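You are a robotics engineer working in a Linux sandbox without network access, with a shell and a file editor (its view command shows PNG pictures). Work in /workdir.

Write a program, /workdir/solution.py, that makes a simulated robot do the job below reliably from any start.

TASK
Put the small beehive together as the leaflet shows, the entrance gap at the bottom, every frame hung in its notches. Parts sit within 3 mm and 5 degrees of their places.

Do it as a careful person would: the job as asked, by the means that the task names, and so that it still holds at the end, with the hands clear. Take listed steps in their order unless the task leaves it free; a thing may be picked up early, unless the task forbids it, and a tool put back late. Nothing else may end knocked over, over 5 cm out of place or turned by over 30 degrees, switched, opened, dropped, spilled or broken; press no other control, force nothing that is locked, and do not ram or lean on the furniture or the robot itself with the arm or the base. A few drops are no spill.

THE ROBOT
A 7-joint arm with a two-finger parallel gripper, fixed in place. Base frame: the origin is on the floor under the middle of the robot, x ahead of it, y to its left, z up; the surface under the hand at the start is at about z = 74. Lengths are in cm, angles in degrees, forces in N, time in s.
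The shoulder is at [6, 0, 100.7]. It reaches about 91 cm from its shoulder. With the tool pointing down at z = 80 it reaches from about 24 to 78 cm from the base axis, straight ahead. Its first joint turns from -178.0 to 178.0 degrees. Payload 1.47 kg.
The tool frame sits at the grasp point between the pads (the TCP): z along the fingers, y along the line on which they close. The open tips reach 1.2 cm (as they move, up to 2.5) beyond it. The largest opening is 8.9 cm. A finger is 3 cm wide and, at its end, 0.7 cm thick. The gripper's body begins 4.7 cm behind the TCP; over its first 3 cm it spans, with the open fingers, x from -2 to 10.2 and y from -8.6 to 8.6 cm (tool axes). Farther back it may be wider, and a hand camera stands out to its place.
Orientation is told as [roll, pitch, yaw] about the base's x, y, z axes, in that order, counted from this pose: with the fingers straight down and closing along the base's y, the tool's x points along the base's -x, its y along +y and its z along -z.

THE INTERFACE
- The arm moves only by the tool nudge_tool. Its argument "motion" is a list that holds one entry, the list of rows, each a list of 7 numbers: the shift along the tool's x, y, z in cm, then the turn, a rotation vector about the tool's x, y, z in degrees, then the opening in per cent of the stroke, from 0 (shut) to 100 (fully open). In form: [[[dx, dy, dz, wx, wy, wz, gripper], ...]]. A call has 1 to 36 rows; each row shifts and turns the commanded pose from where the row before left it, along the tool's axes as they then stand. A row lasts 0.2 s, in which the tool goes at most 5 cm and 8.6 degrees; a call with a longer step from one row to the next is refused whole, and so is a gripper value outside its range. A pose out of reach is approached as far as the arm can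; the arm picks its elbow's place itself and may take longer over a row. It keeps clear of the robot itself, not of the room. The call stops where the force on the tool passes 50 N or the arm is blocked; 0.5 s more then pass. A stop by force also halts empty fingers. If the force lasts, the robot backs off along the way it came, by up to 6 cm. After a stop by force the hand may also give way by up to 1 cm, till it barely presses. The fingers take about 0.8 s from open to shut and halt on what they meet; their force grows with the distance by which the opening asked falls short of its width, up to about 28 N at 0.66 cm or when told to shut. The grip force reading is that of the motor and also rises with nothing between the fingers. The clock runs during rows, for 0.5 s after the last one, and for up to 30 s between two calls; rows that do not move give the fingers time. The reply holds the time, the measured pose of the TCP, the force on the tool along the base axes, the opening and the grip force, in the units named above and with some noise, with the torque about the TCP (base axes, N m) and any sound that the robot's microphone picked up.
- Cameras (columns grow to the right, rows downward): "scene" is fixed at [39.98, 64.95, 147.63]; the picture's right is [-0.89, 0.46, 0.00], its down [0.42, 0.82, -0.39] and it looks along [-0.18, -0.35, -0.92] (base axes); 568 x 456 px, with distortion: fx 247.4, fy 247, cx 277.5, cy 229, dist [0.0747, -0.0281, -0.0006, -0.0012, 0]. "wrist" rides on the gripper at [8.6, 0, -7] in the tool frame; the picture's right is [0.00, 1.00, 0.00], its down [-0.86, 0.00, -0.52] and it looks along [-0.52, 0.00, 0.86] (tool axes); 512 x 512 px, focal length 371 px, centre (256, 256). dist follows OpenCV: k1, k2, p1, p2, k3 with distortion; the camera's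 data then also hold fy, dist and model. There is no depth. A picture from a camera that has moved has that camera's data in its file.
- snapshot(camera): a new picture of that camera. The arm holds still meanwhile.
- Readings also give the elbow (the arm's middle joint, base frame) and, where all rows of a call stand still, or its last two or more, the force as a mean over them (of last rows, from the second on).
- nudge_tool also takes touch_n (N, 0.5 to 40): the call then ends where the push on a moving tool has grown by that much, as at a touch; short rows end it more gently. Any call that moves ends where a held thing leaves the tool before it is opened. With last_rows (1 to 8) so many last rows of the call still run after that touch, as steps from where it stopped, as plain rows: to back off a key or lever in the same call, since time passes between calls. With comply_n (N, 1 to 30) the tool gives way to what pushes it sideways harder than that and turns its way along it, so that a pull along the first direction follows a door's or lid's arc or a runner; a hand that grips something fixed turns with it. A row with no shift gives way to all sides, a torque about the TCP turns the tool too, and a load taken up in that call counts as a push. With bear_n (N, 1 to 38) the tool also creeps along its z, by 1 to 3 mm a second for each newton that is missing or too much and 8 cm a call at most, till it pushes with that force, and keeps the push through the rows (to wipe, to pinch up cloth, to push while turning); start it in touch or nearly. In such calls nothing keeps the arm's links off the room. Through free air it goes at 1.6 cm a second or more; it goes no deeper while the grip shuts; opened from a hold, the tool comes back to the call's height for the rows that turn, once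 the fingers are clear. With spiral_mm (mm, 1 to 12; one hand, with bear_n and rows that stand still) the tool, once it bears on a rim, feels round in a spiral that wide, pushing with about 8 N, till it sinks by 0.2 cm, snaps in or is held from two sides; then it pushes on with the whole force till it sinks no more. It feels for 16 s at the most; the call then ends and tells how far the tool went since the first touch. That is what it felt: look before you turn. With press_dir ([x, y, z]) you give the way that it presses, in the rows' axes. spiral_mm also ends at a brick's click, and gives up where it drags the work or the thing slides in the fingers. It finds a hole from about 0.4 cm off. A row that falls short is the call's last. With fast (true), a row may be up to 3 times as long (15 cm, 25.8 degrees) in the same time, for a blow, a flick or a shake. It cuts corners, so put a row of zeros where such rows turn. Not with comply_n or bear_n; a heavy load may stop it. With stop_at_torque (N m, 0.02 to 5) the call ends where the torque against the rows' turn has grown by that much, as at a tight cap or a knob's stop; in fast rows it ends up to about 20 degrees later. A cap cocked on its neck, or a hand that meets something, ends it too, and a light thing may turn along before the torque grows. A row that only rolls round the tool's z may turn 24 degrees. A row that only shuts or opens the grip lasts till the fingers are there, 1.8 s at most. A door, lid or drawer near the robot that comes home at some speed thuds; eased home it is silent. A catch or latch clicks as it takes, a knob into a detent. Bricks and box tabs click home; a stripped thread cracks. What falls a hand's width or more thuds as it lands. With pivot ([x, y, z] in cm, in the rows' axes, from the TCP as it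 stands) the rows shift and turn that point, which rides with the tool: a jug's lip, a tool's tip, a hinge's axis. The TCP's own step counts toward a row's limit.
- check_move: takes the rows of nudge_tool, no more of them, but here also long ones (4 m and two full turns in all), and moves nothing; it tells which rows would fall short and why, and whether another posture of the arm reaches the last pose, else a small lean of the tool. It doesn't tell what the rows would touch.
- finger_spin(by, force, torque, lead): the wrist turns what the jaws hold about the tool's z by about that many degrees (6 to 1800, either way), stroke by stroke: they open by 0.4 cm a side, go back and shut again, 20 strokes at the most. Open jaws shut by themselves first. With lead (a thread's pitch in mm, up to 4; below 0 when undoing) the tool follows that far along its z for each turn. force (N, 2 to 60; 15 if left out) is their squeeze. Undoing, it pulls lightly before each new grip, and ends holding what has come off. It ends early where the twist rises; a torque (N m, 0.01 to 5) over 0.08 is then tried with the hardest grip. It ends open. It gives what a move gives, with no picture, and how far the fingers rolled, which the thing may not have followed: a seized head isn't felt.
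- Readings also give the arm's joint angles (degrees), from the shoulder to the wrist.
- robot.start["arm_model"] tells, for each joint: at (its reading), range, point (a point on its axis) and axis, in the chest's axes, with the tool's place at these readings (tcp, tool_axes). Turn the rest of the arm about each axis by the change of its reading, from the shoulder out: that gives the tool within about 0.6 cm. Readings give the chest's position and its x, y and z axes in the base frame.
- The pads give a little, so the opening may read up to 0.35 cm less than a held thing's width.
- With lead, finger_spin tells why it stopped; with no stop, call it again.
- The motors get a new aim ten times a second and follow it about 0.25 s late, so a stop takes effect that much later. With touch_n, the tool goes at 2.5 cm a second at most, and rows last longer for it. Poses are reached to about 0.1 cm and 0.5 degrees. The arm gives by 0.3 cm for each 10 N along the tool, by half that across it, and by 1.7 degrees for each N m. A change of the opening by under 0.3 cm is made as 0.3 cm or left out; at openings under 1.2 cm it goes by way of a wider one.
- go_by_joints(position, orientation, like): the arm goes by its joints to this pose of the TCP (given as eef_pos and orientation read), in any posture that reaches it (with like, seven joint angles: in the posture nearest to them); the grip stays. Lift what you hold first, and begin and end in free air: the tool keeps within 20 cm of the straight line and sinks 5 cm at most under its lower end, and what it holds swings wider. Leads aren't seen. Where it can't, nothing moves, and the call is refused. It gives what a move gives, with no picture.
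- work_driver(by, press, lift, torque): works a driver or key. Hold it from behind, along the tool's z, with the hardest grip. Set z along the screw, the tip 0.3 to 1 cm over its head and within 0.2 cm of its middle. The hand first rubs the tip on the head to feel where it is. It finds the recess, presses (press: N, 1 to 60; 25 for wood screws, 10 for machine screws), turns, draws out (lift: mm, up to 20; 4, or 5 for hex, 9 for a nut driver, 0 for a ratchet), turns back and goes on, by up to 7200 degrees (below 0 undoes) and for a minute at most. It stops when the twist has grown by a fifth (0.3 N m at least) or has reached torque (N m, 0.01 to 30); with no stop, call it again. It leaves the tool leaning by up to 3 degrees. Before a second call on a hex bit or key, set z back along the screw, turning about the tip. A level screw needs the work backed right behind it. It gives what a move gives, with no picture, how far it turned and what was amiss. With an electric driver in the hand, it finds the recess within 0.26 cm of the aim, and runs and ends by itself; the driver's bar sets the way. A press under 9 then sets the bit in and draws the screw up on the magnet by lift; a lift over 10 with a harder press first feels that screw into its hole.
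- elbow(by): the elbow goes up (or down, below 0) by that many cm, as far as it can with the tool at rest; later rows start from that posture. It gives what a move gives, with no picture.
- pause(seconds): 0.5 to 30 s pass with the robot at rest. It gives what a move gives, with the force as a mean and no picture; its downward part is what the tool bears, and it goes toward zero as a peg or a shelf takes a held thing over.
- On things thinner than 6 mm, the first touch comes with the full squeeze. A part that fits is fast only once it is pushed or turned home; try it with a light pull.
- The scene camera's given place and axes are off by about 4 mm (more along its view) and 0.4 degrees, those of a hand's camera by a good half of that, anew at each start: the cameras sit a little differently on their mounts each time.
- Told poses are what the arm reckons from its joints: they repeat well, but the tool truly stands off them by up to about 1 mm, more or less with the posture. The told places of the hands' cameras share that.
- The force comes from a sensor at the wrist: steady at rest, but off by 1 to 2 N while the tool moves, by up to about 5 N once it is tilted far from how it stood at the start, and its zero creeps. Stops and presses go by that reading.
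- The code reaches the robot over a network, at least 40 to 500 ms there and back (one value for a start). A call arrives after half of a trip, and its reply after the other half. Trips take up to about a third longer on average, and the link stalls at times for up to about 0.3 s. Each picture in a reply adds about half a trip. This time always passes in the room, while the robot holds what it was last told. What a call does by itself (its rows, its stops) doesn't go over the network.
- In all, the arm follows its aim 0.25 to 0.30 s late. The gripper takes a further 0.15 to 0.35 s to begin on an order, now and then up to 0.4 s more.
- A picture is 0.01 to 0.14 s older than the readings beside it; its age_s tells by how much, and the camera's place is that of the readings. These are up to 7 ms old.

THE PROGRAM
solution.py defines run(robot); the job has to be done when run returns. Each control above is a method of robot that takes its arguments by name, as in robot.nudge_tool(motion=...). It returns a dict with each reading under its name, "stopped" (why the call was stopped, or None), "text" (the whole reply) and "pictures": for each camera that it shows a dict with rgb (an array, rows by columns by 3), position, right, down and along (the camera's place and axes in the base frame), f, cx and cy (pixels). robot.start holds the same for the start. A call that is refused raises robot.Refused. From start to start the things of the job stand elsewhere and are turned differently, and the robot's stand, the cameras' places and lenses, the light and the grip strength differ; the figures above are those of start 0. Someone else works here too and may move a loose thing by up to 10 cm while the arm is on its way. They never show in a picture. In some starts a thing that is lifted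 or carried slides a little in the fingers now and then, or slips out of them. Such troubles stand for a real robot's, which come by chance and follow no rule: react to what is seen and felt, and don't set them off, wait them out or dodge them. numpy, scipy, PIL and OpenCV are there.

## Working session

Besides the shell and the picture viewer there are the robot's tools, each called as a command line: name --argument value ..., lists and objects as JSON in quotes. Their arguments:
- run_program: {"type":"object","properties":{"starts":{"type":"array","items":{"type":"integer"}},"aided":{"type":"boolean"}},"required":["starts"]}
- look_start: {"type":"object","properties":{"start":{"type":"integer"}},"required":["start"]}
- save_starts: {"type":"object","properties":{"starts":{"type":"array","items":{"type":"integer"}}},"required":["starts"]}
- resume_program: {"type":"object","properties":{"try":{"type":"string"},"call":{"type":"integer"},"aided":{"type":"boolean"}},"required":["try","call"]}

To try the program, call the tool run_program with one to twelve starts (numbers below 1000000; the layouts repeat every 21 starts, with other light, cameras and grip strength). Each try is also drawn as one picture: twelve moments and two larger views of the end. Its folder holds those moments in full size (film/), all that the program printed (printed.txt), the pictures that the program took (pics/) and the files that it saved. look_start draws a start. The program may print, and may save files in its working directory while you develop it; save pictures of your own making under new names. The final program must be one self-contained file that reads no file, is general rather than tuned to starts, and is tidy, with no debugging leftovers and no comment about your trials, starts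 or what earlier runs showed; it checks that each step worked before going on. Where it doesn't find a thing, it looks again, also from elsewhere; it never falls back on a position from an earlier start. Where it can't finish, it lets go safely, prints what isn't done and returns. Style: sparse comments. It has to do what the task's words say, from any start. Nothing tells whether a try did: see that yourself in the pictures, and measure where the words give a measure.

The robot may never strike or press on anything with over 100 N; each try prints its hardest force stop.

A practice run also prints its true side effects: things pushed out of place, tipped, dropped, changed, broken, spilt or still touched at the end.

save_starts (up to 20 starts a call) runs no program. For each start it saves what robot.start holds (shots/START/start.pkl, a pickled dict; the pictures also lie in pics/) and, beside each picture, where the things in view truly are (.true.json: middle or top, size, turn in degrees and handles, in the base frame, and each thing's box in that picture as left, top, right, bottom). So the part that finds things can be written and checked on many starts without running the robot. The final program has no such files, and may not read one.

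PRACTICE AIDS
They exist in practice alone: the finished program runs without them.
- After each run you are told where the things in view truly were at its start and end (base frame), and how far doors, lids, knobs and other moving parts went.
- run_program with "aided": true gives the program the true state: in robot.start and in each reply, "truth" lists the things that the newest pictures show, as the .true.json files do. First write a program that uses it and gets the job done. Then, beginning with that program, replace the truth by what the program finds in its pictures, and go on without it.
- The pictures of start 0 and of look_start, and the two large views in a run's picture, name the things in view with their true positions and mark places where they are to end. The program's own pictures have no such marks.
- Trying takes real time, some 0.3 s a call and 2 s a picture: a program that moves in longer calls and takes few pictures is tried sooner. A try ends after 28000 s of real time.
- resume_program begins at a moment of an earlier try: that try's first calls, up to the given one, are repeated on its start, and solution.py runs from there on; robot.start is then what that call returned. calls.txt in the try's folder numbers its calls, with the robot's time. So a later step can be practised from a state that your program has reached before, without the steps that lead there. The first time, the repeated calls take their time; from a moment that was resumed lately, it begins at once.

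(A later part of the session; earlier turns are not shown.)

```bash
cd /workdir; cat src/10_geom* src/20_shapes* src/30_fit*
```

```text
"""Assembles the small beehive. Lengths are in cm, angles in degrees, poses are 4x4 matrices."""
import collections
import contextlib
import functools
import itertools
import operator
from dataclasses import dataclass

import cv2
import numpy as np
from scipy.spatial import ConvexHull
from scipy.spatial.transform import Rotation

TABLE = 74.0
UP = np.array([0.0, 0.0, 1.0])
first = operator.itemgetter(0)


# ---------------------------------------------------------------- poses

def pose(p=(0, 0, 0), rot=None):
    T = np.eye(4)
    T[:3, 3] = p
    if rot is not None:
        T[:3, :3] = rot
    return T


def turn(vector):
    return Rotation.from_rotvec(vector, degrees=True).as_matrix()


def turn_onto(a, b):
    return Rotation.align_vectors(b, a)[0].as_matrix()


def flat(x=0.0, y=0.0, z=0.0, yaw=0.0):
    return pose((x, y, z), turn(UP * yaw))


def levelled(T, z):
    return flat(*T[:2, 3], z, yaw_of(T))


def inv(T):
    return pose(-T[:3, :3].T @ T[:3, 3], T[:3, :3].T)


def apply(T, points):
    return np.asarray(points, float) @ T[:3, :3].T + T[:3, 3]


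def step_of(twist):
    return pose(twist[:3], turn(twist[3:]))


def poses_of(points, rotations):
    poses = np.tile(np.eye(4), (len(points), 1, 1))
    poses[:, :3, 3], poses[:, :3, :3] = points, rotations
    return poses


def twist_of(T):
    return np.r_[T[:3, 3], Rotation.from_matrix(T[:3, :3]).as_rotvec(degrees=True)]


def yaw_of(T):
    return np.degrees(np.arctan2(-T[0, 1], T[1, 1]))


def tilt_of(T):
    return np.degrees(np.arccos(np.clip(T[2, 2], -1, 1)))


def wrap(angle, period=360.0):
    return (angle + period / 2) % period - period / 2


def span(most, step):
    return np.arange(-round(most / step), round(most / step) + 1) * step


def norm(v):
    return np.linalg.norm(v, axis=-1)

# ---------------------------------------------------------------- the things, as unions of painted solids

NONE, WOOD, GREEN, RED, BLUE, YELLOW, WHITE, MESH, OTHER, HAND = range(10)


class Shape:
    """Boxes are (x0, x1, y0, y1, z0, z1, paint), discs round the z axis (radius, z0, z1, paint)."""

    def __init__(self, boxes=(), discs=(), spacing=0.3, least=0):
        table = np.array([*boxes, *((-r, r, -r, r, *rest) for r, *rest in discs)], float)
        self.lo, self.hi, self.paint = table[:, 0:6:2], table[:, 1:6:2], table[:, 6].astype(int)
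        self.round = np.arange(len(table)) >= len(boxes)
        self.low, self.high = self.lo.min(0), self.hi.max(0)
        self.middle, self.corners = (self.low + self.high) / 2, np.array(list(itertools.product(*zip(self.low, self.high))))
        keys = {}
        self.face = np.array([[keys.setdefault((k, round(row[k], 2), row[6]), len(keys)) for k in range(6)]
                              for row in table])
        edges = [(np.zeros((0, 3)),) * 2]
        for k in np.flatnonzero(~self.round & (self.paint < MESH)):
            edges += self._straight(k, spacing, least)
        for r, bottom, top, _ in discs:
            angles = np.linspace(0, 2 * np.pi, int(12 * r / spacing), endpoint=False)
            out = np.column_stack([np.cos(angles), np.sin(angles), 0 * angles])
            edges += [(r * out + z * UP, np.cross(UP, out)) for z in (bottom, top)]
        self.points, self.tangents = (np.vstack(part) for part in zip(*edges))

    def paint_at(self, points):
        inside = ((points[:, None] > self.lo) & (points[:, None] < self.hi)).all(2)
        inside &= ~self.round | (norm(points[:, None, :2]) < self.hi[:, 0])
        return np.where(inside.any(1), self.paint[inside.argmax(1)], NONE)

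    def _straight(self, index, spacing, least):
        lo, hi, paint, eye = self.lo[index], self.hi[index], self.paint[index], np.eye(3)
        for k, s, t in itertools.product(range(3), (-1, 1), (-1, 1)):
            a, b = s * eye[(k + 1) % 3], t * eye[(k + 2) % 3]
            count = max(int((hi[k] - lo[k] - 0.1) / spacing), least * (k < 2))
            along = (np.arange(count) - (count - 1) / 2) * min(spacing, (hi[k] - lo[k]) / (count + 1))
            p = (lo + hi) / 2 + (a + b) * (hi - lo) / 2 + along[:, None] * eye[k]
            left, right, corner = (self.paint_at(p + 0.02 * d) for d in (a - b, b - a, a + b))
            convex = (left == NONE) & (right == NONE)
            seam = ((left == NONE) & (right > paint)) | ((right == NONE) & (left > paint))
            keep = (convex | seam) & (corner == NONE)
            yield p[keep], np.tile(eye[k], (keep.sum(), 1))


def mirrored(x0, x1, y0, y1, z0, z1, paint):
    xs, ys = {(x0, x1), (-x1, -x0)}, {(y0, y1), (-y1, -y0)}
    return [(*x, *y, z0, z1, paint) for x in sorted(xs) for y in sorted(ys)]


def ring(x, y, wall_x, wall_y, z0, z1, paint):
    return (mirrored(x - wall_x, x, -y, y, z0, z1, paint)
            + mirrored(wall_x - x, x - wall_x, y - wall_y, y, z0, z1, paint))


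def hive_floor():
    boxes = [(-9.2, 9.2, -10.5, 7.5, 0, 1.2, WOOD), (-8, 8, 6.3, 7.5, 1.2, 4, GREEN)]
    boxes += mirrored(8, 9.2, -7.5, 7.5, 1.2, 4, GREEN)
    for x in ((-8, -7.2), (7.2, 8)):
        boxes += [(*x, -7.5, -7.1, 1.2, 4, GREEN), (*x, -5.67, -5.2, 1.2, 4, GREEN)]
    return Shape(boxes)


def hive_box(skirt, top, paint):
    boxes = ring(9.2, 7.5, 1.2, 0.7, skirt, top, paint)
    boxes += ring(9.85, 8.15, 0.47, 0.47, 0, skirt, paint) + ring(9.85, 8.15, 0.65, 0.65, skirt, skirt + 1.2, paint)
    boxes += mirrored(-8, 8, 6.1, 6.8, skirt, top - 0.93, WOOD)
    for x0, x1 in ((0.9, 2.1), (3.9, 5.1), (6.9, 8)):
        boxes += mirrored(x0, x1, 6.1, 6.8, top - 0.93, top - 0.1, WOOD)
    return Shape(boxes)


def comb_frame(top):
    return Shape([(-0.8, 0.8, -6.75, 6.75, top - 0.7, top, WOOD), (-0.5, 0.5, -5.1, 5.1, 0, 0.6, WOOD),
                  (-0.3, 0.3, -5.1, 5.1, 0.6, top - 0.7, OTHER)]
                 + mirrored(-0.5, 0.5, 5.1, 5.7, 0, top - 0.7, WOOD), least=12)


SHAPES = {
    'floor': hive_floor(),
    'entrance block': Shape([(-7.9, 7.9, -0.6, 0.6, 0.8, 2.7, RED)] + mirrored(1.8, 7.9, -0.6, 0.6, 0, 0.8, RED),
                            least=10),
    'brood box': hive_box(1.2, 11.2, BLUE),
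    'honey box': hive_box(2.0, 8.5, YELLOW),
    'deep frame': comb_frame(9.2),
    'shallow frame': comb_frame(5.7),
    'excluder': Shape(ring(9.2, 7.5, 1.2, 1.2, 0, 1.1, WOOD) + [(-8, 8, -6.3, 6.3, 0, 0.3, MESH)]),
    'crown board': Shape(ring(9.2, 7.5, 1.2, 1.2, 0, 1.1, WOOD) + [(-8, 8, -6.3, 6.3, 0, 0.4, WOOD)],
                         [(1.2, 0, 0.41, OTHER)]),
    'bung': Shape(discs=[(1.65, 0.4, 1.87, WOOD), (1.1, 0, 0.4, WOOD)], spacing=0.2),
    'roof': Shape(ring(9.85, 8.15, 0.47, 0.47, 0, 3.9, GREEN)
                  + [(-9.85, 9.85, -8.15, 8.15, 3.9, 4.2, WHITE), (-4.5, 4.5, -0.8, 0.8, 4.2, 6.0, GREEN)]),
    'leaflet': Shape([(-21, 21, 0, 30, -0.3, 0, WHITE)], spacing=0.6),
    'rack': Shape([(-2.7, 2.7, -5.2, 5.2, 0, 2.4, OTHER)]),
}


def tip_reach(width):
    return np.sqrt(5.5 ** 2 - (width / 2 - 0.9) ** 2) - 3.0


def finger_boxes(width):
    """The fingers with their links, in the tool frame, at this opening."""
    half, tip = width / 2, tip_reach(width)
    steps = ((1.65, 0.7, 0, 0.72), (1.65, 1.35, 0.72, 3.5), (1.9, 2.1, 3.5, 4.6), (1.9, 3.4, 4.6, 7.3))
    return [box for x, thick, near, far in steps
            for box in mirrored(-x, x, half, half + thick, tip - far, tip - near, HAND)]


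# ---------------------------------------------------------------- fitting shapes to the edges in pictures

GAMMA = 2.2
RESTING = (5, 5, 0.01, 0.01, 0.01, 20)


class View:
    """One picture of the hand camera, with the tool's pose and opening at the time."""

    def __init__(self, picture, tool, width, mount):
        self.rgb = picture['rgb'].astype(np.float32)
        self.light = self.rgb ** GAMMA
        self.f, self.centre = picture['f'], np.array([picture['cx'], picture['cy']]) - 0.5
        axes = Rotation.from_matrix(np.column_stack([picture[k] for k in ('right', 'down', 'along')]))
        self.camera = pose(picture['position'], axes.as_matrix()) @ mount
        self.tool, self.fingers = tool, Shape(finger_boxes(width))
        self.soft, self.level = cv2.GaussianBlur(self.rgb, (0, 0), 1), np.median(self.rgb.max(2))
        coarse = np.dstack(np.meshgrid(*(np.arange(0.0, n + 8, 8) for n in self.rgb.shape[1::-1])))
        hit = cast(self.camera, self.rays(coarse).reshape(-1, 3), [(self.fingers, tool)])[2]
        self.clear = (hit == NONE).reshape(coarse.shape[:2]).astype(np.float32)

    def pixels(self, in_camera):
        return self.centre + self.f * in_camera[..., :2] / np.maximum(in_camera[..., 2:], 0.1)

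    def rays(self, pixels):
        return np.concatenate([(pixels - self.centre) / self.f, np.ones(pixels.shape[:-1] + (1,))], -1)

    def inside(self, pixels, margin=3):
        return ((pixels > margin) & (pixels < np.array(self.rgb.shape[1::-1]) - 1 - margin)).all(-1)


def sample(image, pixels, mode=cv2.INTER_LINEAR):
    pixels = pixels.astype(np.float32)
    return cv2.remap(image, pixels[..., 0], pixels[..., 1], mode, borderMode=cv2.BORDER_REPLICATE)


def cast(camera, rays, bodies):
    """Depth, face number and paint of what each ray meets first; bodies are (shape, pose) pairs."""
    depth = np.full(len(rays), np.inf)
    face, paint = np.full(len(rays), -1), np.full(len(rays), NONE)
    for number, (shape, T) in enumerate(bodies):
        local = inv(T) @ camera
        eye, d = local[:3, 3], rays @ local[:3, :3].T
        d[np.abs(d) < 1e-9] = 1e-9
        a, b = (shape.low - eye) / d, (shape.high - eye) / d
        which = np.flatnonzero(np.maximum(np.minimum(a, b).max(1), 0) < np.maximum(a, b).min(1))
        d = d[which]
        a, b = (shape.lo - eye) / d[:, None], (shape.hi - eye) / d[:, None]
        entry, leave = np.minimum(a, b), np.maximum(a, b)
        for k in np.flatnonzero(shape.round):
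            square = (d[:, :2] ** 2).sum(1)
            nearest = -(d[:, :2] @ eye[:2]) / square
            half = np.sqrt(np.maximum(nearest ** 2 - (eye[:2] @ eye[:2] - shape.hi[k, 0] ** 2) / square, 0))
            entry[:, k, :2], leave[:, k, :2] = (nearest - half)[:, None], (nearest + half)[:, None]
        near = entry.max(2)
        near[(near >= leave.min(2)) | (near < 0)] = np.inf
        rows, solid = np.arange(len(d)), near.argmin(1)
        axis = entry[rows, solid].argmax(1)
        first = near[rows, solid] < depth[which]
        depth[which[first]] = near[rows, solid][first]
        face[which[first]] = (1000 * number + shape.face[solid, 2 * axis + (d[rows, axis] < 0)])[first]
        paint[which[first]] = shape.paint[solid][first]
    return depth, face, paint


def outline(view, shape, T, points):
    """These edge points in the camera's frame and as pixels, the edges' normals and their foreshortening."""
    local = inv(view.camera) @ T
    p = apply(local, shape.points[points])
    pixels = view.pixels(p)
    t = view.pixels(p + 0.01 * shape.tangents[points] @ local[:3, :3].T) - pixels
    length = np.maximum(norm(t), 1e-9)
    return p, pixels, t[:, ::-1] * [-1, 1] / length[:, None], length * p[:, 2] / (0.01 * view.f)


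def clean_edges(view, shape, T, others):
    """The edge points with a plain face on both sides, and how surely each shows: less so within one paint."""
    p, pixels, normal, stretch = outline(view, shape, T, slice(None))
    points = np.flatnonzero(view.inside(pixels, 6) & (p[:, 2] > 2) & (stretch > 0.3))
    bodies = [(shape, T), (view.fingers, view.tool), *others]
    points = points[cast(view.camera, view.rays(pixels[points]), bodies)[0] > p[points, 2] - 0.1]
    probes = pixels[points] + np.array([-3.5, -0.7, 0.7, 3.5])[:, None, None] * normal[points]
    _, face, paint = (a.reshape(4, -1) for a in cast(view.camera, view.rays(probes).reshape(-1, 3), bodies))
    good = (face[0] == face[1]) & (face[2] == face[3]) & (face[1] != face[2]) & (paint != HAND).all(0)
    return points[good], np.where(paint[1] == paint[2], 0.35, 1.0)[good]


def find_edges(view, pixels, normal, reach):
    """For each point, how far along its normal the picture's edge lies, and how much to trust that."""
    offsets = np.arange(-reach - 3, reach + 3.1, 0.5)
    across = pixels[:, None] + offsets[:, None] * normal[:, None]
    sideways = (normal[:, ::-1] * [-1, 1])[:, None]
    light = sum(sample(view.light, across + k * sideways, cv2.INTER_CUBIC) for k in (-2, -1, 0, 1, 2)) / 5
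    shade = np.maximum(light, 0) ** (1 / GAMMA)
    step, contrast = (np.pad(norm(profile[:, 4:] - profile[:, :-4]), ((0, 0), (2, 2))) for profile in (light, shade))
    contrast /= shade.mean(2) + 40
    peak = np.zeros(step.shape, bool)
    peak[:, 6:-6] = ((step >= np.roll(step, 1, 1)) & (step > np.roll(step, -1, 1)))[:, 6:-6]
    merit = peak * contrast / (contrast + 0.15) * np.exp(-0.5 * (offsets / reach) ** 2)
    rows, best = np.arange(len(step)), np.clip(merit.argmax(1), 1, len(offsets) - 2)
    a, b, c = (step[rows, best + k] for k in (-1, 0, 1))
    found = offsets[best] + 0.25 * np.clip((a - c) / np.minimum(a - 2 * b + c, -1e-6), -1, 1)
    return found, peak[rows, best] * np.clip((contrast[rows, best] - 0.04) / 0.2, 0, 1)


def jacobians(view, T, body_points, p, normal):
    """Change of the offsets along the normals with a twist of the body, and with one of the camera."""
    g = np.column_stack([normal, -(normal * p[:, :2]).sum(1) / p[:, 2]]) * (view.f / p[:, 2:])
    h = g @ (inv(view.camera) @ T)[:3, :3]
    return np.hstack([h, np.radians(np.cross(body_points, h))]), -np.hstack([g, np.radians(np.cross(p, g))])


def oriented_edges(image, floor):
    """Edge directions as doubled-angle vectors, whose length saturates above the floor."""
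    gx, gy = (cv2.Sobel(image, cv2.CV_32F, *order).reshape(*image.shape[:2], -1) for order in ((1, 0), (0, 1)))
    xx, yy, xy = (gx * gx).sum(2), (gy * gy).sum(2), (gx * gy).sum(2)
    return np.dstack([xx - yy, 2 * xy]) / (xx + yy + floor ** 2)[..., None]


def ramp(value, start, end):
    return np.clip((value - start) / (end - start), 0, 1)


def likeness(view, pixels):
    """How much the picture looks like each paint at these pixels, by paint."""
    hue, vivid, value = np.moveaxis(cv2.cvtColor(sample(view.soft, pixels), cv2.COLOR_RGB2HSV), -1, 0)
    warm = ramp(hue, 80, 65)
    wood = ramp(hue, 27, 35) * warm * np.maximum(ramp(vivid, 0.15, 0.3), ramp(value, 235, 250))
    return {WOOD: wood, MESH: 1 - wood,
            YELLOW: wood * ramp(hue, 34, 42),
            GREEN: ramp(hue, 60, 85) * ramp(hue, 190, 175) * ramp(vivid, 0.05, 0.15),
            BLUE: ramp(hue, 180, 195) * ramp(hue, 250, 235) * ramp(vivid, 0.15, 0.3),
            RED: ramp(np.abs(wrap(hue - 2)), 16, 10) * ramp(vivid, 0.25, 0.4),
            WHITE: ramp(vivid, 0.3, 0.2) * ramp(value / view.level, 0.4, 0.7)}


def colour_match(views, shape, T, others):
    """The share of the shape's visible faces that has the right colour."""
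    corners = apply(T, shape.corners)
    scores = [np.zeros(0)]
    for view in views:
        box = np.clip(view.pixels(apply(inv(view.camera), corners)), 0, view.centre * 2)
        pixels = np.stack(np.meshgrid(*np.linspace(box.min(0), box.max(0), 24).T), -1).reshape(1, -1, 2)
        _, face, paint = cast(view.camera, view.rays(pixels[0]), [(shape, T), (view.fingers, view.tool), *others])
        scores += [like[0, (face // 1000 == 0) & (paint == key)] for key, like in likeness(view, pixels).items()]
    scores = np.concatenate(scores)
    return scores.sum() / (len(scores) + 1)


def match_edges(view, shape, T, edges, reach, pivot=np.eye(4)):
    """Offsets, weights and Jacobians of these edge points; from near by, a pixel counts for less."""
    p, pixels, normal, _ = outline(view, shape, T, edges)
    offsets, weights = find_edges(view, pixels, normal, reach)
    of_body, of_camera = jacobians(view, T @ pivot, apply(inv(pivot), shape.points[edges]), p, normal)
    scale = 1 / np.hypot(1, 13 / p[:, 2:])
    return offsets * scale[:, 0], weights, of_body * scale, of_camera * scale


def robust_step(J, offsets, weights, spread, drift, reach):
    """The step that best explains the offsets, given a prior of that spread from which we stand off by drift."""
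    step, prior = np.zeros(J.shape[1]), np.asarray(spread, float) ** -2.0
    for scale in np.geomspace(reach / 2, 0.5, 8):
        w = weights / (1 + ((offsets - J @ step) / scale) ** 2) ** 2
        information = J.T @ (J * w[:, None]) + np.diag(prior)
        step = np.linalg.solve(information, J.T @ (w * offsets) - prior * drift)
    return step


@dataclass
class Fit:
    T: np.ndarray
    support: float = 0.0
    weakest: float = 0.0
    count: int = 0

    @property
    def merit(self):
        return self.support + self.weakest

    @property
    def sound(self):
        return self.support > 0.72 and self.weakest > 0.55

    @property
    def plausible(self):
        return self.support > 0.4 and self.weakest > 0.25


def fit(views, shape, start, others, spread, pivot=np.eye(4)):
    """Moves the shape onto the pictures' edges; support is the share of its edges that they then show.

    The spread tells how far it may lie off the start, along and about the axes of pivot.
    """
    T = start
    for number, reach in enumerate((6, 4, 2.5, 2.5)):
        if number in (0, 3):
            visible = [(view, *clean_edges(view, shape, T, others)) for view in views]
            visible = [entry for entry in visible if len(entry[1]) > 5]
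        if not visible:
            return Fit(start)
        parts = [match_edges(view, shape, T, edges, reach, pivot) for view, edges, _ in visible]
        offsets, weights, J, _ = (np.concatenate(part) for part in zip(*parts))
        step = robust_step(J, offsets, weights, spread, twist_of(inv(start @ pivot) @ T @ pivot), reach)
        T = T @ pivot @ step_of(step) @ inv(pivot)
    sure = np.concatenate([sure for *_, sure in visible])
    shown = sure * weights * (np.abs(offsets - J @ step) < 1.0)
    ways = np.concatenate([np.abs(shape.tangents[edges]).argmax(1) for _, edges, _ in visible])
    weakest = min((shown[ways == way].sum() + 1) / (sure[ways == way].sum() + 1) for way in (0, 1))
    return Fit(T, shown.sum() / sure.sum(), weakest, len(offsets))


def edge_field(view, blur, mask=1.0):
    image = cv2.GaussianBlur(view.rgb, (0, 0), 1.5)
    return cv2.GaussianBlur(oriented_edges(image, 0.25 * (image.mean(2) + 40)) * mask, (0, 0), blur)


def edge_scores(view, field, points, tangents, poses):
    """For each pose of these edge points, how well they lie on the edges of the field."""
    scores = []
    for chunk in np.array_split(poses, len(poses) // 4000 + 1):
        local = (inv(view.camera) @ chunk).astype(np.float32)
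        p, t = (np.float32(part) @ local[:, :3, :3].transpose(0, 2, 1) for part in (points, tangents))
        p += local[:, None, :3, 3]
        pixels = view.pixels(p)
        x, y = (t[..., k] * p[..., 2] - p[..., k] * t[..., 2] for k in (0, 1))
        found = sample(field, pixels)
        agreement = (found[..., 0] * (y * y - x * x) - found[..., 1] * 2 * x * y) / (x * x + y * y + 1)
        scores.append((np.maximum(agreement, 0) * view.inside(pixels)).sum(1))
    return np.concatenate(scores)


def sweep(view, shape, T, others, moves):
    """Of these moves of the shape (in the base frame), the pose that lies best on the picture's edges."""
    edges, _ = clean_edges(view, shape, T, others)
    if len(edges) < 10:
        return T
    edges = edges[::len(edges) // 250 + 1]
    return moves[edge_scores(view, edge_field(view, 1.5), shape.points[edges], shape.tangents[edges], moves @ T).argmax()] @ T


def mount_error(views, bodies):
    """How the camera sits off its told place, from things that stand still in all the views."""
    poses, error = [T for _, T in bodies], np.eye(4)
    told = [view.camera for view in views]
    visible = [(view, k, clean_edges(view, *bodies[k], bodies[:k] + bodies[k + 1:])[0][::2])
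               for view in views for k in range(len(bodies))]
    for reach in (6, 4, 3, 2.5):
        parts = []
        for view, k, edges in visible:
            if len(edges) > 5:
                offsets, weights, of_body, of_camera = match_edges(view, bodies[k][0], poses[k], edges, reach)
                J = np.zeros((len(edges), 6 + 6 * len(bodies)))
                J[:, :6], J[:, 6 + 6 * k:12 + 6 * k] = of_camera, of_body
                parts.append((J, offsets, weights))
        if not parts:
            break
        drift = np.concatenate([twist_of(error)] + [twist_of(inv(a) @ b) for (_, a), b in zip(bodies, poses)])
        step = robust_step(*map(np.concatenate, zip(*parts)), (0.3,) * 6 + RESTING * len(bodies), drift, reach)
        error = error @ step_of(step[:6])
        poses = [T @ step_of(twist) for T, twist in zip(poses, step[6:].reshape(-1, 6))]
        for view, camera in zip(views, told):
            view.camera = camera @ error
    return error, poses
```

```bash
cd /workdir; cat src/40_find* src/45_stray* src/50_arm*
```

```text
# ---------------------------------------------------------------- finding things

CELL = 0.4


@dataclass(eq=False)
class Thing:
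    kind: str
    T: np.ndarray
    placed: object = None

    @property
    def shape(self):
        return SHAPES[self.kind]


def bodies(things):
    return [(thing.shape, thing.T) for thing in things]


def plane_map(views, grid, z, paint):
    """What the views agree on in the level plane at z: likeness to the paint, and edges."""
    total, count = np.zeros(grid.shape[:2] + (3,), np.float32), np.full(grid.shape[:2], 0.3, np.float32)
    points = np.dstack([grid, np.full(grid.shape[:2], z)])
    for view in views:
        p = apply(inv(view.camera), points)
        pixels = view.pixels(p)
        seen = view.inside(pixels) & (p[..., 2] > 5)
        if not seen.any():
            continue
        box = np.s_[tuple(slice(k.min(), k.max() + 1) for k in np.nonzero(seen))]
        pixels = pixels[box]
        seen = seen[box] & (sample(view.clear, pixels / 8) > 0.99)
        image = sample(view.soft, pixels)
        edges = oriented_edges(image, 0.6 * (image.mean(2) + 40))
        total[box] += seen[..., None] * np.dstack([likeness(view, pixels)[paint], edges])
        count[box] += seen
    return total / count[..., None]


def from_above(places, bodies):
    """Height and paint of what lies on top at these places."""
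    rays = np.column_stack([places * [1, -1], np.full(len(places), 1e4)]) / 1e4
    depth, _, paint = cast(pose(1e4 * UP, turn([180, 0, 0])), rays, bodies)
    return 1e4 - depth, paint


@functools.cache
def templates(kind, tilt, height, paint):
    """The shape's faces at that height as seen from above, for every few degrees of yaw."""
    shape, rest = SHAPES[kind], pose(rot=turn(tilt))
    size = int(norm(np.maximum(-shape.low, shape.high)[:2] if kind != 'leaflet' else [21]) / CELL) + 4
    axis = np.arange(-3 * size - 1, 3 * size + 2) * CELL / 3
    places = np.dstack(np.meshgrid(axis, axis)).reshape(-1, 2)
    z, paints = (layer.reshape(len(axis), -1) for layer in from_above(places, [(shape, rest)]))
    face = (np.abs(z - height) < (0.6 if kind == 'leaflet' else 0.2)) & (paints != NONE)
    own = (np.abs(z - height) < 1) & (paints == paint)
    round_it = cv2.dilate(own.astype(np.uint8), np.ones((13, 13))).astype(bool) & (paints != paint)
    layers = np.dstack([own / own.sum() - round_it / round_it.sum(), face]).astype(np.float32)
    result = []
    for yaw in range(0, {'bung': 1, 'floor': 360, 'leaflet': 360}.get(kind, 180), 4):
        spun = cv2.warpAffine(layers, cv2.getRotationMatrix2D((3 * size + 1,) * 2, -yaw, 1), layers.shape[:2])
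        small = cv2.resize(spun, (2 * size + 1,) * 2, interpolation=cv2.INTER_AREA)
        edges = oriented_edges(small[..., 1].copy(), 2.0)
        result.append((yaw, np.dstack([9 * small[..., 0], edges / norm(edges).sum()]).astype(np.float32)))
    return size, result


def candidates(views, area, kind, tilt, lift, height, paint, most):
    """Likely poses of such a thing in the area, resting tilted so with its origin lift over the table."""
    size, turned = templates(kind, tilt, height, paint)
    axes = (np.arange(low - size * CELL, high + size * CELL, CELL) for low, high in zip(*area))
    grid = np.dstack(np.meshgrid(*axes))
    features = plane_map(views, grid, TABLE + lift + height, paint)
    scores = np.array([cv2.matchTemplate(features, template, cv2.TM_CCORR) for _, template in turned])
    best = scores.max(0)
    peaks = np.argwhere(best == cv2.dilate(best, np.ones((7, 7))))
    peaks = sorted(peaks, key=lambda k: -best[tuple(k)])[:most]
    return [(best[i, j], flat(*grid[i + size, j + size], TABLE + lift, turned[scores[:, i, j].argmax()][0])
             @ pose(rot=turn(tilt))) for i, j in peaks]


LEVEL = (0, 0, 0)
# How each kind may rest: tilt, lift, and the height and paint of its most telling faces.
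RESTS = {
    'leaflet': [((60, 0, 0), 0.5, 0.6, WHITE)],
    'brood box': [(LEVEL, 0, 11.2, BLUE)],
    'honey box': [(LEVEL, 0, 8.5, YELLOW)],
    'floor': [(LEVEL, 0, 4.0, GREEN)],
    'roof': [(LEVEL, 0, 4.2, WHITE)],
    'deep frame': [(LEVEL, 0.6, 9.2, WOOD), (LEVEL, 0, 9.2, WOOD)],
    'shallow frame': [(LEVEL, 0.6, 5.7, WOOD), (LEVEL, 0, 5.7, WOOD)],
    'crown board': [(LEVEL, 0, 1.1, WOOD)],
    'excluder': [(LEVEL, 0, 1.1, WOOD)],
    'entrance block': [(LEVEL, 0, 2.7, RED)],
    'bung': [(LEVEL, 0, 1.9, WOOD)],
}


def footprint(thing):
    corners = apply(thing.T, thing.shape.corners)
    return cv2.convexHull(corners[:, :2].astype(np.float32))


def overlap(a, b):
    first, second = footprint(a), footprint(b)
    return cv2.intersectConvexConvex(first, second)[0] / min(cv2.contourArea(first), cv2.contourArea(second))


def detect(views, area, kinds, known, rests=RESTS, least=0.35):
    """Finds as many things of these kinds (a list, with repeats) as it can, apart from the known ones."""
    rated, solid = [], [thing for thing in known if thing.kind != 'rack']
    for kind in dict.fromkeys(kinds):
        for rest in rests[kind]:
            for score, T in candidates(views, area, kind, *rest, kinds.count(kind) + (7 if 'frame' in kind else 2)):
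                if score < 0.55 or any(overlap(Thing(kind, T), other) > 0.2 for other in solid):
                    continue
                found = fit(views, SHAPES[kind], T, bodies(solid), RESTING)
                colour = colour_match(views, SHAPES[kind], found.T, bodies(solid))
                if found.support > least and colour > 0.45:
                    rated.append((score ** 2 * found.support * colour, Thing(kind, found.T)))
    wanted, things = list(kinds), []
    for merit, thing in sorted(rated, key=first, reverse=True):
        if thing.kind in wanted and merit > 0.2 and all(overlap(thing, other) < 0.2 for other in things):
            wanted.remove(thing.kind)
            things.append(thing)
            LOG('detect', thing.kind, round(merit, 2), thing.T[:3, 3].round(2), round(yaw_of(thing.T), 1))
    return things


# ---------------------------------------------------------------- finding a thing that lies anyhow

def stray_mask(view, shape, known):
    """Where the picture has a paint of this shape near by, and neither the leaflet nor an edge of a known thing."""
    size = view.rgb.shape[1::-1]
    pixels = np.dstack(np.meshgrid(*(np.arange(0.5, n, 2) for n in size)))
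    like = likeness(view, pixels)
    painted = np.max([like[paint] for paint in set(shape.paint) if paint < MESH], 0)
    hit = cast(view.camera, view.rays(pixels).reshape(-1, 3), [(view.fingers, view.tool), *known])
    face = hit[1].reshape(painted.shape).astype(np.float32)
    plain = cv2.morphologyEx(face, cv2.MORPH_GRADIENT, np.ones((3, 3))) == 0
    plain &= ~np.isin(face // 1000, [0] + [k for k, body in enumerate(known, 1) if body[0] is SHAPES['leaflet']])
    return cv2.resize(cv2.dilate(painted, np.ones((4, 4))) * plain, size)[..., None]


def pooled(scores):
    """The sum over the views, in which the two best count less: any two agree by chance."""
    scores = np.sort(scores, 0)
    return scores[:-2].sum(0) + 0.3 * scores[-2:].sum(0)


def stray_scores(views, masks, blur, points, tangents, poses):
    return pooled([edge_scores(view, edge_field(view, blur, mask), points, tangents, poses)
                   for view, mask in zip(views, masks)])


def segments(view, mask):
    """The rays to the ends of the picture's straight edges within the mask."""
    finder, lab = cv2.createLineSegmentDetector(), cv2.cvtColor(view.rgb.astype(np.uint8), cv2.COLOR_RGB2LAB)
    layers = (lab[..., 0], *(cv2.convertScaleAbs(lab[..., k], alpha=3, beta=-256) for k in (1, 2)))
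    found = [lines.reshape(-1, 2, 2) for layer in layers if (lines := finder.detect(layer)[0]) is not None]
    ends = np.vstack([np.zeros((1, 2, 2)), *found])
    length = norm(ends[:, 1] - ends[:, 0]) * sample(mask, np.linspace(ends[:, 0], ends[:, 1], 12)).mean(0)
    order = np.argsort(-length)[:50]
    return view.rays(ends[order[length[order] > 15]]) @ view.camera[:3, :3].T


def stray_lines(views, masks, area):
    """The middles and directions of the most telling straight edges in space."""
    seen = [(view.camera[:3, 3], segments(view, mask)) for view, mask in zip(views, masks)]
    ends = [np.zeros((0, 2, 3))]
    for (eye, rays), (other_eye, other_rays) in itertools.combinations(seen, 2):
        normals = np.cross(other_rays[:, 0], other_rays[:, 1])
        depth = normals @ (other_eye - eye) / (rays @ normals.T + 1e-12)
        ends.append((eye + depth[..., None] * rays[:, :, None]).transpose(0, 2, 1, 3).reshape(-1, 2, 3))
    ends = np.vstack(ends)
    middle, along = ends.mean(1), ends[:, 1] - ends[:, 0]
    keep = ((ends > np.r_[area[0], TABLE + 0.2]) & (ends < np.r_[area[1], TABLE + 36])).all((1, 2))
    keep &= (norm(along) > 2) & (norm(along) < 21)
    middle, along, lines = middle[keep], along[keep], []
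    if keep.any():
        points, stretched = np.linspace(-UP / 2, UP / 2, 12), poses_of(middle, along[..., None] * UP)
        scores = stray_scores(views, masks, 1, points, 0 * points + UP, stretched)
        for k in np.argsort(-scores * np.sqrt(norm(along)))[:400]:
            way = along[k] / norm(along[k])
            if all(norm(np.cross(middle[k] - p, d)) > 0.4 or abs(way @ d) < 0.98 for p, d in lines):
                lines.append((middle[k], way))
    return lines[:14]


def poses_on_lines(shape, lines):
    """Poses that put a stretch of one of the shape's edges onto one of the lines."""
    picks = np.random.default_rng(0).permutation(np.flatnonzero(shape.points[:, 0] >= 0))[:110]
    local = np.array([np.roll(np.eye(3), -np.abs(t).argmax(), 1).T for t in shape.tangents[picks]])
    spins = Rotation.from_euler('yx', list(itertools.product((0, 180), range(0, 360, 8))), True).as_matrix()
    poses = [np.zeros((0, 4, 4))]
    for middle, way in lines:
        rotations = (turn_onto((1, 0, 0), way) @ spins)[:, None] @ local
        offsets = np.einsum('ijkl,jl->ijk', rotations, shape.points[picks])
        poses.append(poses_of(middle - offsets.reshape(-1, 3), rotations.reshape(-1, 3, 3)))
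    return np.vstack(poses)


def poses_on_tops(shape, views, masks, area, known):
    """Poses of a small round thing on the table or on the known things, where the views show something."""
    places = np.dstack(np.meshgrid(*(np.arange(low, high, 0.5) for low, high in zip(*area)))).reshape(-1, 2)
    places = np.column_stack([places, np.maximum(from_above(places, known)[0], TABLE)])
    scores = []
    for view, mask in zip(views, masks):
        pixels = view.pixels(apply(inv(view.camera), places + 1.2 * UP))
        busy = cv2.GaussianBlur(norm(edge_field(view, 1, mask)), (0, 0), 10)
        scores.append(busy[tuple(np.clip(pixels, 0, 2 * view.centre).astype(int).T[::-1])] * view.inside(pixels))
    places = places[np.argsort(-pooled(scores))[:2500]]
    rests = [resting(shape, UP), resting(shape, -UP)]
    rests += [flat(yaw=yaw) @ resting(shape, (0, 1, 0)) for yaw in range(0, 360, 20)]
    return np.vstack([poses_of(places, np.eye(3)) @ rest for rest in rests])


def resting(shape, up):
    """The shape's pose when it rests over the origin with about that direction of its own pointing up."""
    faces = ConvexHull(shape.points - shape.middle).equations
    rot = turn_onto(-faces[(faces[:, :3] @ up / faces[:, 3]).argmax(), :3], UP)
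    return pose(-np.r_[(rot @ shape.middle)[:2], (shape.points @ rot[2]).min()], rot)


def distinct(poses, shape, gap, most):
    corners = poses[:, :3, :3] @ shape.corners.T + poses[:, :3, 3:]
    kept, left = [], np.arange(len(poses))
    while len(left) and len(kept) < most:
        kept.append(left[0])
        left = left[np.abs(corners[left] - corners[left[0]]).max((1, 2)) > gap]
    return poses[kept]


def squared(T, shape):
    """The pose turned about the shape's middle till its most nearly upright axis is upright."""
    axis, middle = T[:3, np.abs(T[2, :3]).argmax()], pose(apply(T, shape.middle))
    return middle @ pose(rot=turn_onto(axis * np.sign(axis[2]), UP)) @ inv(middle) @ T


def polish(views, kind, starts, known, least=0.5):
    """The pose near one of the starts that the views bear out best, or None."""
    shape, others, solid = SHAPES[kind], bodies(known), [thing for thing in known if thing.kind != 'rack']
    centre, rolls = pose(shape.middle), 12 * np.eye(3)[(shape.high - shape.low).argmax()]
    hops = [pose(rot=turn(by)) for by in ((180, 0, 0), (0, 180, 0), rolls, -rolls)]
    hops += [pose(shift) for shift in (*(0.35 * np.eye(3)), *(-0.35 * np.eye(3)))]

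    def rate(start, level=False):
        start = squared(start, shape) if level else start
        spread = (1, 1, 1, 0.01, 0.01, 8) if level else (1, 1, 1, 8, 8, 8)
        found = fit(views, shape, start, others, spread, centre @ pose(rot=start[:3, :3].T))
        colour = colour_match(views, shape, found.T, others)
        sunk = distance(apply(found.T, shape.points[::3]), solid)
        merit = found.support ** 2 * found.merit * colour * found.count ** 0.3 * ramp(sunk, -1.2, -0.2)
        LOG('   polish', kind, level, '%.2f %.2f/%.2f n %d col %.2f sunk %.2f' % (merit, found.support, found.weakest, found.count, colour, sunk), apply(found.T, shape.middle).round(1), found.T[2, :3].round(2))
        return merit * (1.08 if level else 1) * (found.plausible and found.count > 60 and colour > 0.5), found

    rated = [rate(start, level) for start in starts for level in (False, True)]
    for _ in range(2):
        T = max(rated, key=first)[1].T
        rated += [rate(T, True), *(rate(T @ centre @ hop @ inv(centre)) for hop in hops)]
    merit, found = max(rated, key=first)
    LOG('polished', kind, round(merit, 2), '%.2f/%.2f' % (found.support, found.weakest), apply(found.T, shape.middle).round(2), found.T[2, :3].round(3))
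    if merit < 2 or found.support < least:
        return None
    return found.T @ flat(yaw=np.degrees(np.arctan2(found.T[2, 1], found.T[2, 0]))) if kind == 'bung' else found.T


def find_stray(views, area, kind, known):
    """The pose of such a thing, however it lies within the area, or None."""
    shape, rng = SHAPES[kind], np.random.default_rng(0)
    masks = [stray_mask(view, shape, bodies(known)) for view in views]
    if kind == 'bung':
        poses = poses_on_tops(shape, views, masks, area, bodies(known))
    else:
        poses = poses_on_lines(shape, stray_lines(views, masks, area))
    poses = poses[(poses[:, 2, :3] @ shape.corners.T).min(1) + poses[:, 2, 3] > TABLE - 1.2]
    if not len(poses):
        return None
    centre, size = pose(shape.middle), norm(shape.high - shape.middle)
    for blur, count, most in ((4, 50, 300), (3, 100, 100), (2, 150, 40), (1.5, 200, 8)):
        picks = rng.permutation(len(shape.points))[:count]
        scores = stray_scores(views, masks, blur, shape.points[picks], shape.tangents[picks], poses)
        best = distinct(poses[np.argsort(-scores)[:5000]], shape, 0.25 * size ** 0.5, most)
        twists = rng.normal(size=(len(best) * 60, 6)) * 0.04 * blur
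        jitter = poses_of(twists[:, :3], turn(np.degrees(twists[:, 3:] / size)))
        poses = np.vstack([best, np.repeat(best, 60, 0) @ centre @ jitter @ inv(centre)])
    return polish(views, kind, best, known)


# ---------------------------------------------------------------- the arm

DOWN = np.diag([-1.0, 1.0, -1.0])
SHOULDER = np.array([6.0, 0.0, 100.7])
UPPER_ARM, FOREARM, WRIST_OFFSET, HAND_LENGTH = 29.77, 35.12, 7.6, 24.7
STROKE = 8.89


def azimuth(p):
    return np.degrees(np.arctan2(p[1] - SHOULDER[1], p[0] - SHOULDER[0]))


def radius(p):
    return norm(p[:2] - SHOULDER[:2])


def from_polar(q):
    """The tool's pose for (azimuth, radius, z, spin, tilt, tilt); spin is its yaw counted from the azimuth."""
    p = np.r_[SHOULDER[:2], q[2]] + turn(UP * q[0])[:, 0] * q[1]
    return pose(p, turn(UP * (q[0] + q[3])) @ turn([q[4], q[5], 0]) @ DOWN)


def to_polar(T):
    p, rot = T[:3, 3], T[:3, :3] @ DOWN
    axis = np.cross(UP, rot[:, 2])
    tilt = axis / max(norm(axis), 1e-9) * tilt_of(rot)
    level = turn(-tilt) @ rot
    return np.r_[azimuth(p), radius(p), p[2], (yaw_of(level) - azimuth(p)) % 360, (tilt @ level)[:2]]


def pointing(target, distance, spin, outward=0.0):
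    """The tool pointing at the target from that far, its fingers leaning away from the shoulder."""
    rot = turn(UP * azimuth(target)) @ turn([0, -outward, 0]) @ turn(UP * spin) @ DOWN
    return pose(target - distance * rot[:, 2], rot)


def lifted(T, by):
    return pose(UP * by) @ T


def wrist_centre(T):
    axis = T[:3, 2]
    flange = T[:3, 3] - HAND_LENGTH * axis - SHOULDER
    across = flange - axis * (flange @ axis)
    return flange - WRIST_OFFSET * across / norm(across)


def spare_reach(T):
    distance = norm(wrist_centre(T))
    return min(UPPER_ARM + FOREARM - 0.6 - distance, distance - 20, radius(T[:3, 3]) - 18)


def spare_spin(T):
    sideways = np.degrees(np.arcsin(T[:3, 2] @ turn(UP * azimuth(T[:3, 3]))[:, 1]))
    return 160 - abs(to_polar(T)[3] - 180) - 0.7 * abs(sideways)


def corner_angle(a, b, opposite):
    return np.degrees(np.arccos(np.clip((a * a + b * b - opposite ** 2) / (2 * a * b), -1, 1)))


def plain_posture(T):
    """Roughly the joint angles for this pose with the elbow straight up."""
    w, q = wrist_centre(T), to_polar(T)
    second = np.degrees(np.arctan2(norm(w[:2]), w[2])) - corner_angle(UPPER_ARM, norm(w), FOREARM) - 10.2
    fourth = 202.9 - corner_angle(UPPER_ARM, FOREARM, norm(w))
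    outward = np.degrees(np.arcsin(T[:3, 2] @ turn(UP * q[0])[:, 0]))
    return [float(a) for a in (azimuth(w + SHOULDER), second, 0, fourth, 0, 180 - second - fourth - outward, 180 - q[3])]


def split(start, end, step, angle):
    """Poses on the straight way from start to end, at most so far apart."""
    shift, vector = end[:3, 3] - start[:3, 3], twist_of(inv(start) @ end)[3:]
    count = int(max(norm(shift) / step, norm(vector) / angle)) + 1
    return [pose(start[:3, 3] + shift * t, start[:3, :3] @ turn(vector * t)) for t in np.arange(1, count + 1) / count]


def arc(start, end):
    """Poses on the way round the shoulder between two polar poses, a row apart."""
    change = np.abs(end - start)
    length = norm([np.radians(change[0]) * max(start[1], end[1]), change[1], change[2]])
    angle = norm([abs(end[0] + end[3] - start[0] - start[3]), change[4], change[5]])
    count = int(max(length / 4.5, angle / 7.5)) + 1
    return [from_polar(q) for q in np.linspace(start, end, count + 1)[1:]]


class Trouble(Exception):
    pass


class Arm:
    """Keeps the commanded pose (aim) beside the measured one (tool)."""

    def __init__(self, robot):
        self.robot = robot
        self.read(robot.start)
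        self.aim, self.opening, self.mount = self.tool, STROKE, np.eye(4)

    def read(self, reply):
        self.tool = pose(reply['eef_pos'], Rotation.from_euler('xyz', reply['orientation'], True).as_matrix() @ DOWN)
        self.width, self.joints, self.stopped = reply['width'], reply['joint angles'], reply['stopped']
        self.force, self.torque = np.array(reply['ft_force']), np.array(reply['torque'])

    def send(self, steps, **options):
        rows = [[*map(float, step), 100 * self.opening / STROKE] for step in steps]
        try:
            self.read(self.robot.nudge_tool(motion=[rows], **options))
        except self.robot.Refused as refusal:
            raise Trouble(f'a move was refused ({refusal})') from refusal

    def follow(self, poses, **options):
        """Goes through the poses, one a row; False if it stopped on the way."""
        poses = split(self.aim, poses[0], 4.9, 8.4) + poses[1:]
        while poses:
            path, poses = [self.aim] + poses[:36], poses[36:]
            self.send([twist_of(inv(a) @ b) for a, b in zip(path, path[1:])], **options)
            self.aim = path[-1]
            if self.stopped:
                way = [T for a, b in zip(path, path[1:]) for T in split(a, b, 0.05, 0.5)]
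                self.aim = min(way, key=lambda T: norm(T[:3, 3] - self.tool[:3, 3]))
            miss = twist_of(inv(self.aim) @ self.tool)
            if norm(miss[:3]) > 0.16 or norm(miss[3:]) > 0.8:
                self.aim = self.tool
            if self.stopped or norm(miss[:3]) > 1.5:
                return False
            poses = poses and split(self.aim, poses[0], 4.9, 8.4) + poses[1:]
        return True

    def move(self, T, step=3.0, angle=6.0, **options):
        return self.follow(split(self.aim, T, step, angle), **options)

    def rise(self, by, **options):
        return self.move(lifted(self.aim, by), **options)

    def feel_round(self):
        """Bears down on a rim and feels for the way in."""
        self.send(np.zeros((2, 6)), bear_n=9, spiral_mm=4, press_dir=(-self.tool[2, :3]).tolist())
        self.aim = self.tool

    def slide(self, shift, force):
        """Moves sideways while bearing down."""
        count = int(norm(shift) / 0.4) + 1
        row = np.r_[shift @ self.tool[:3, :3] / count, 0, 0, 0]
        self.send([np.zeros(6)] * 3 + [row] * count, bear_n=force, press_dir=(-self.tool[2, :3]).tolist())
        self.aim = self.tool

    def straighten(self):
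        """Brings a drifted elbow back up, with the tool at its place."""
        if abs(self.joints[2]) > 12:
            angles = Rotation.from_matrix(self.aim[:3, :3] @ DOWN).as_euler('xyz', True)
            try:
                self.read(self.robot.go_by_joints(position=self.aim[:3, 3].tolist(), orientation=angles.tolist(),
                                                  like=plain_posture(self.aim)))
            except self.robot.Refused:
                pass

    def fingers(self, opening):
        self.opening = opening
        self.follow([self.aim])

    def rest(self):
        self.read(self.robot.pause(seconds=0.5))

    def view(self):
        self.rest()
        return View(self.robot.snapshot(camera='wrist')['pictures']['wrist'], self.tool, self.width, self.mount)
```

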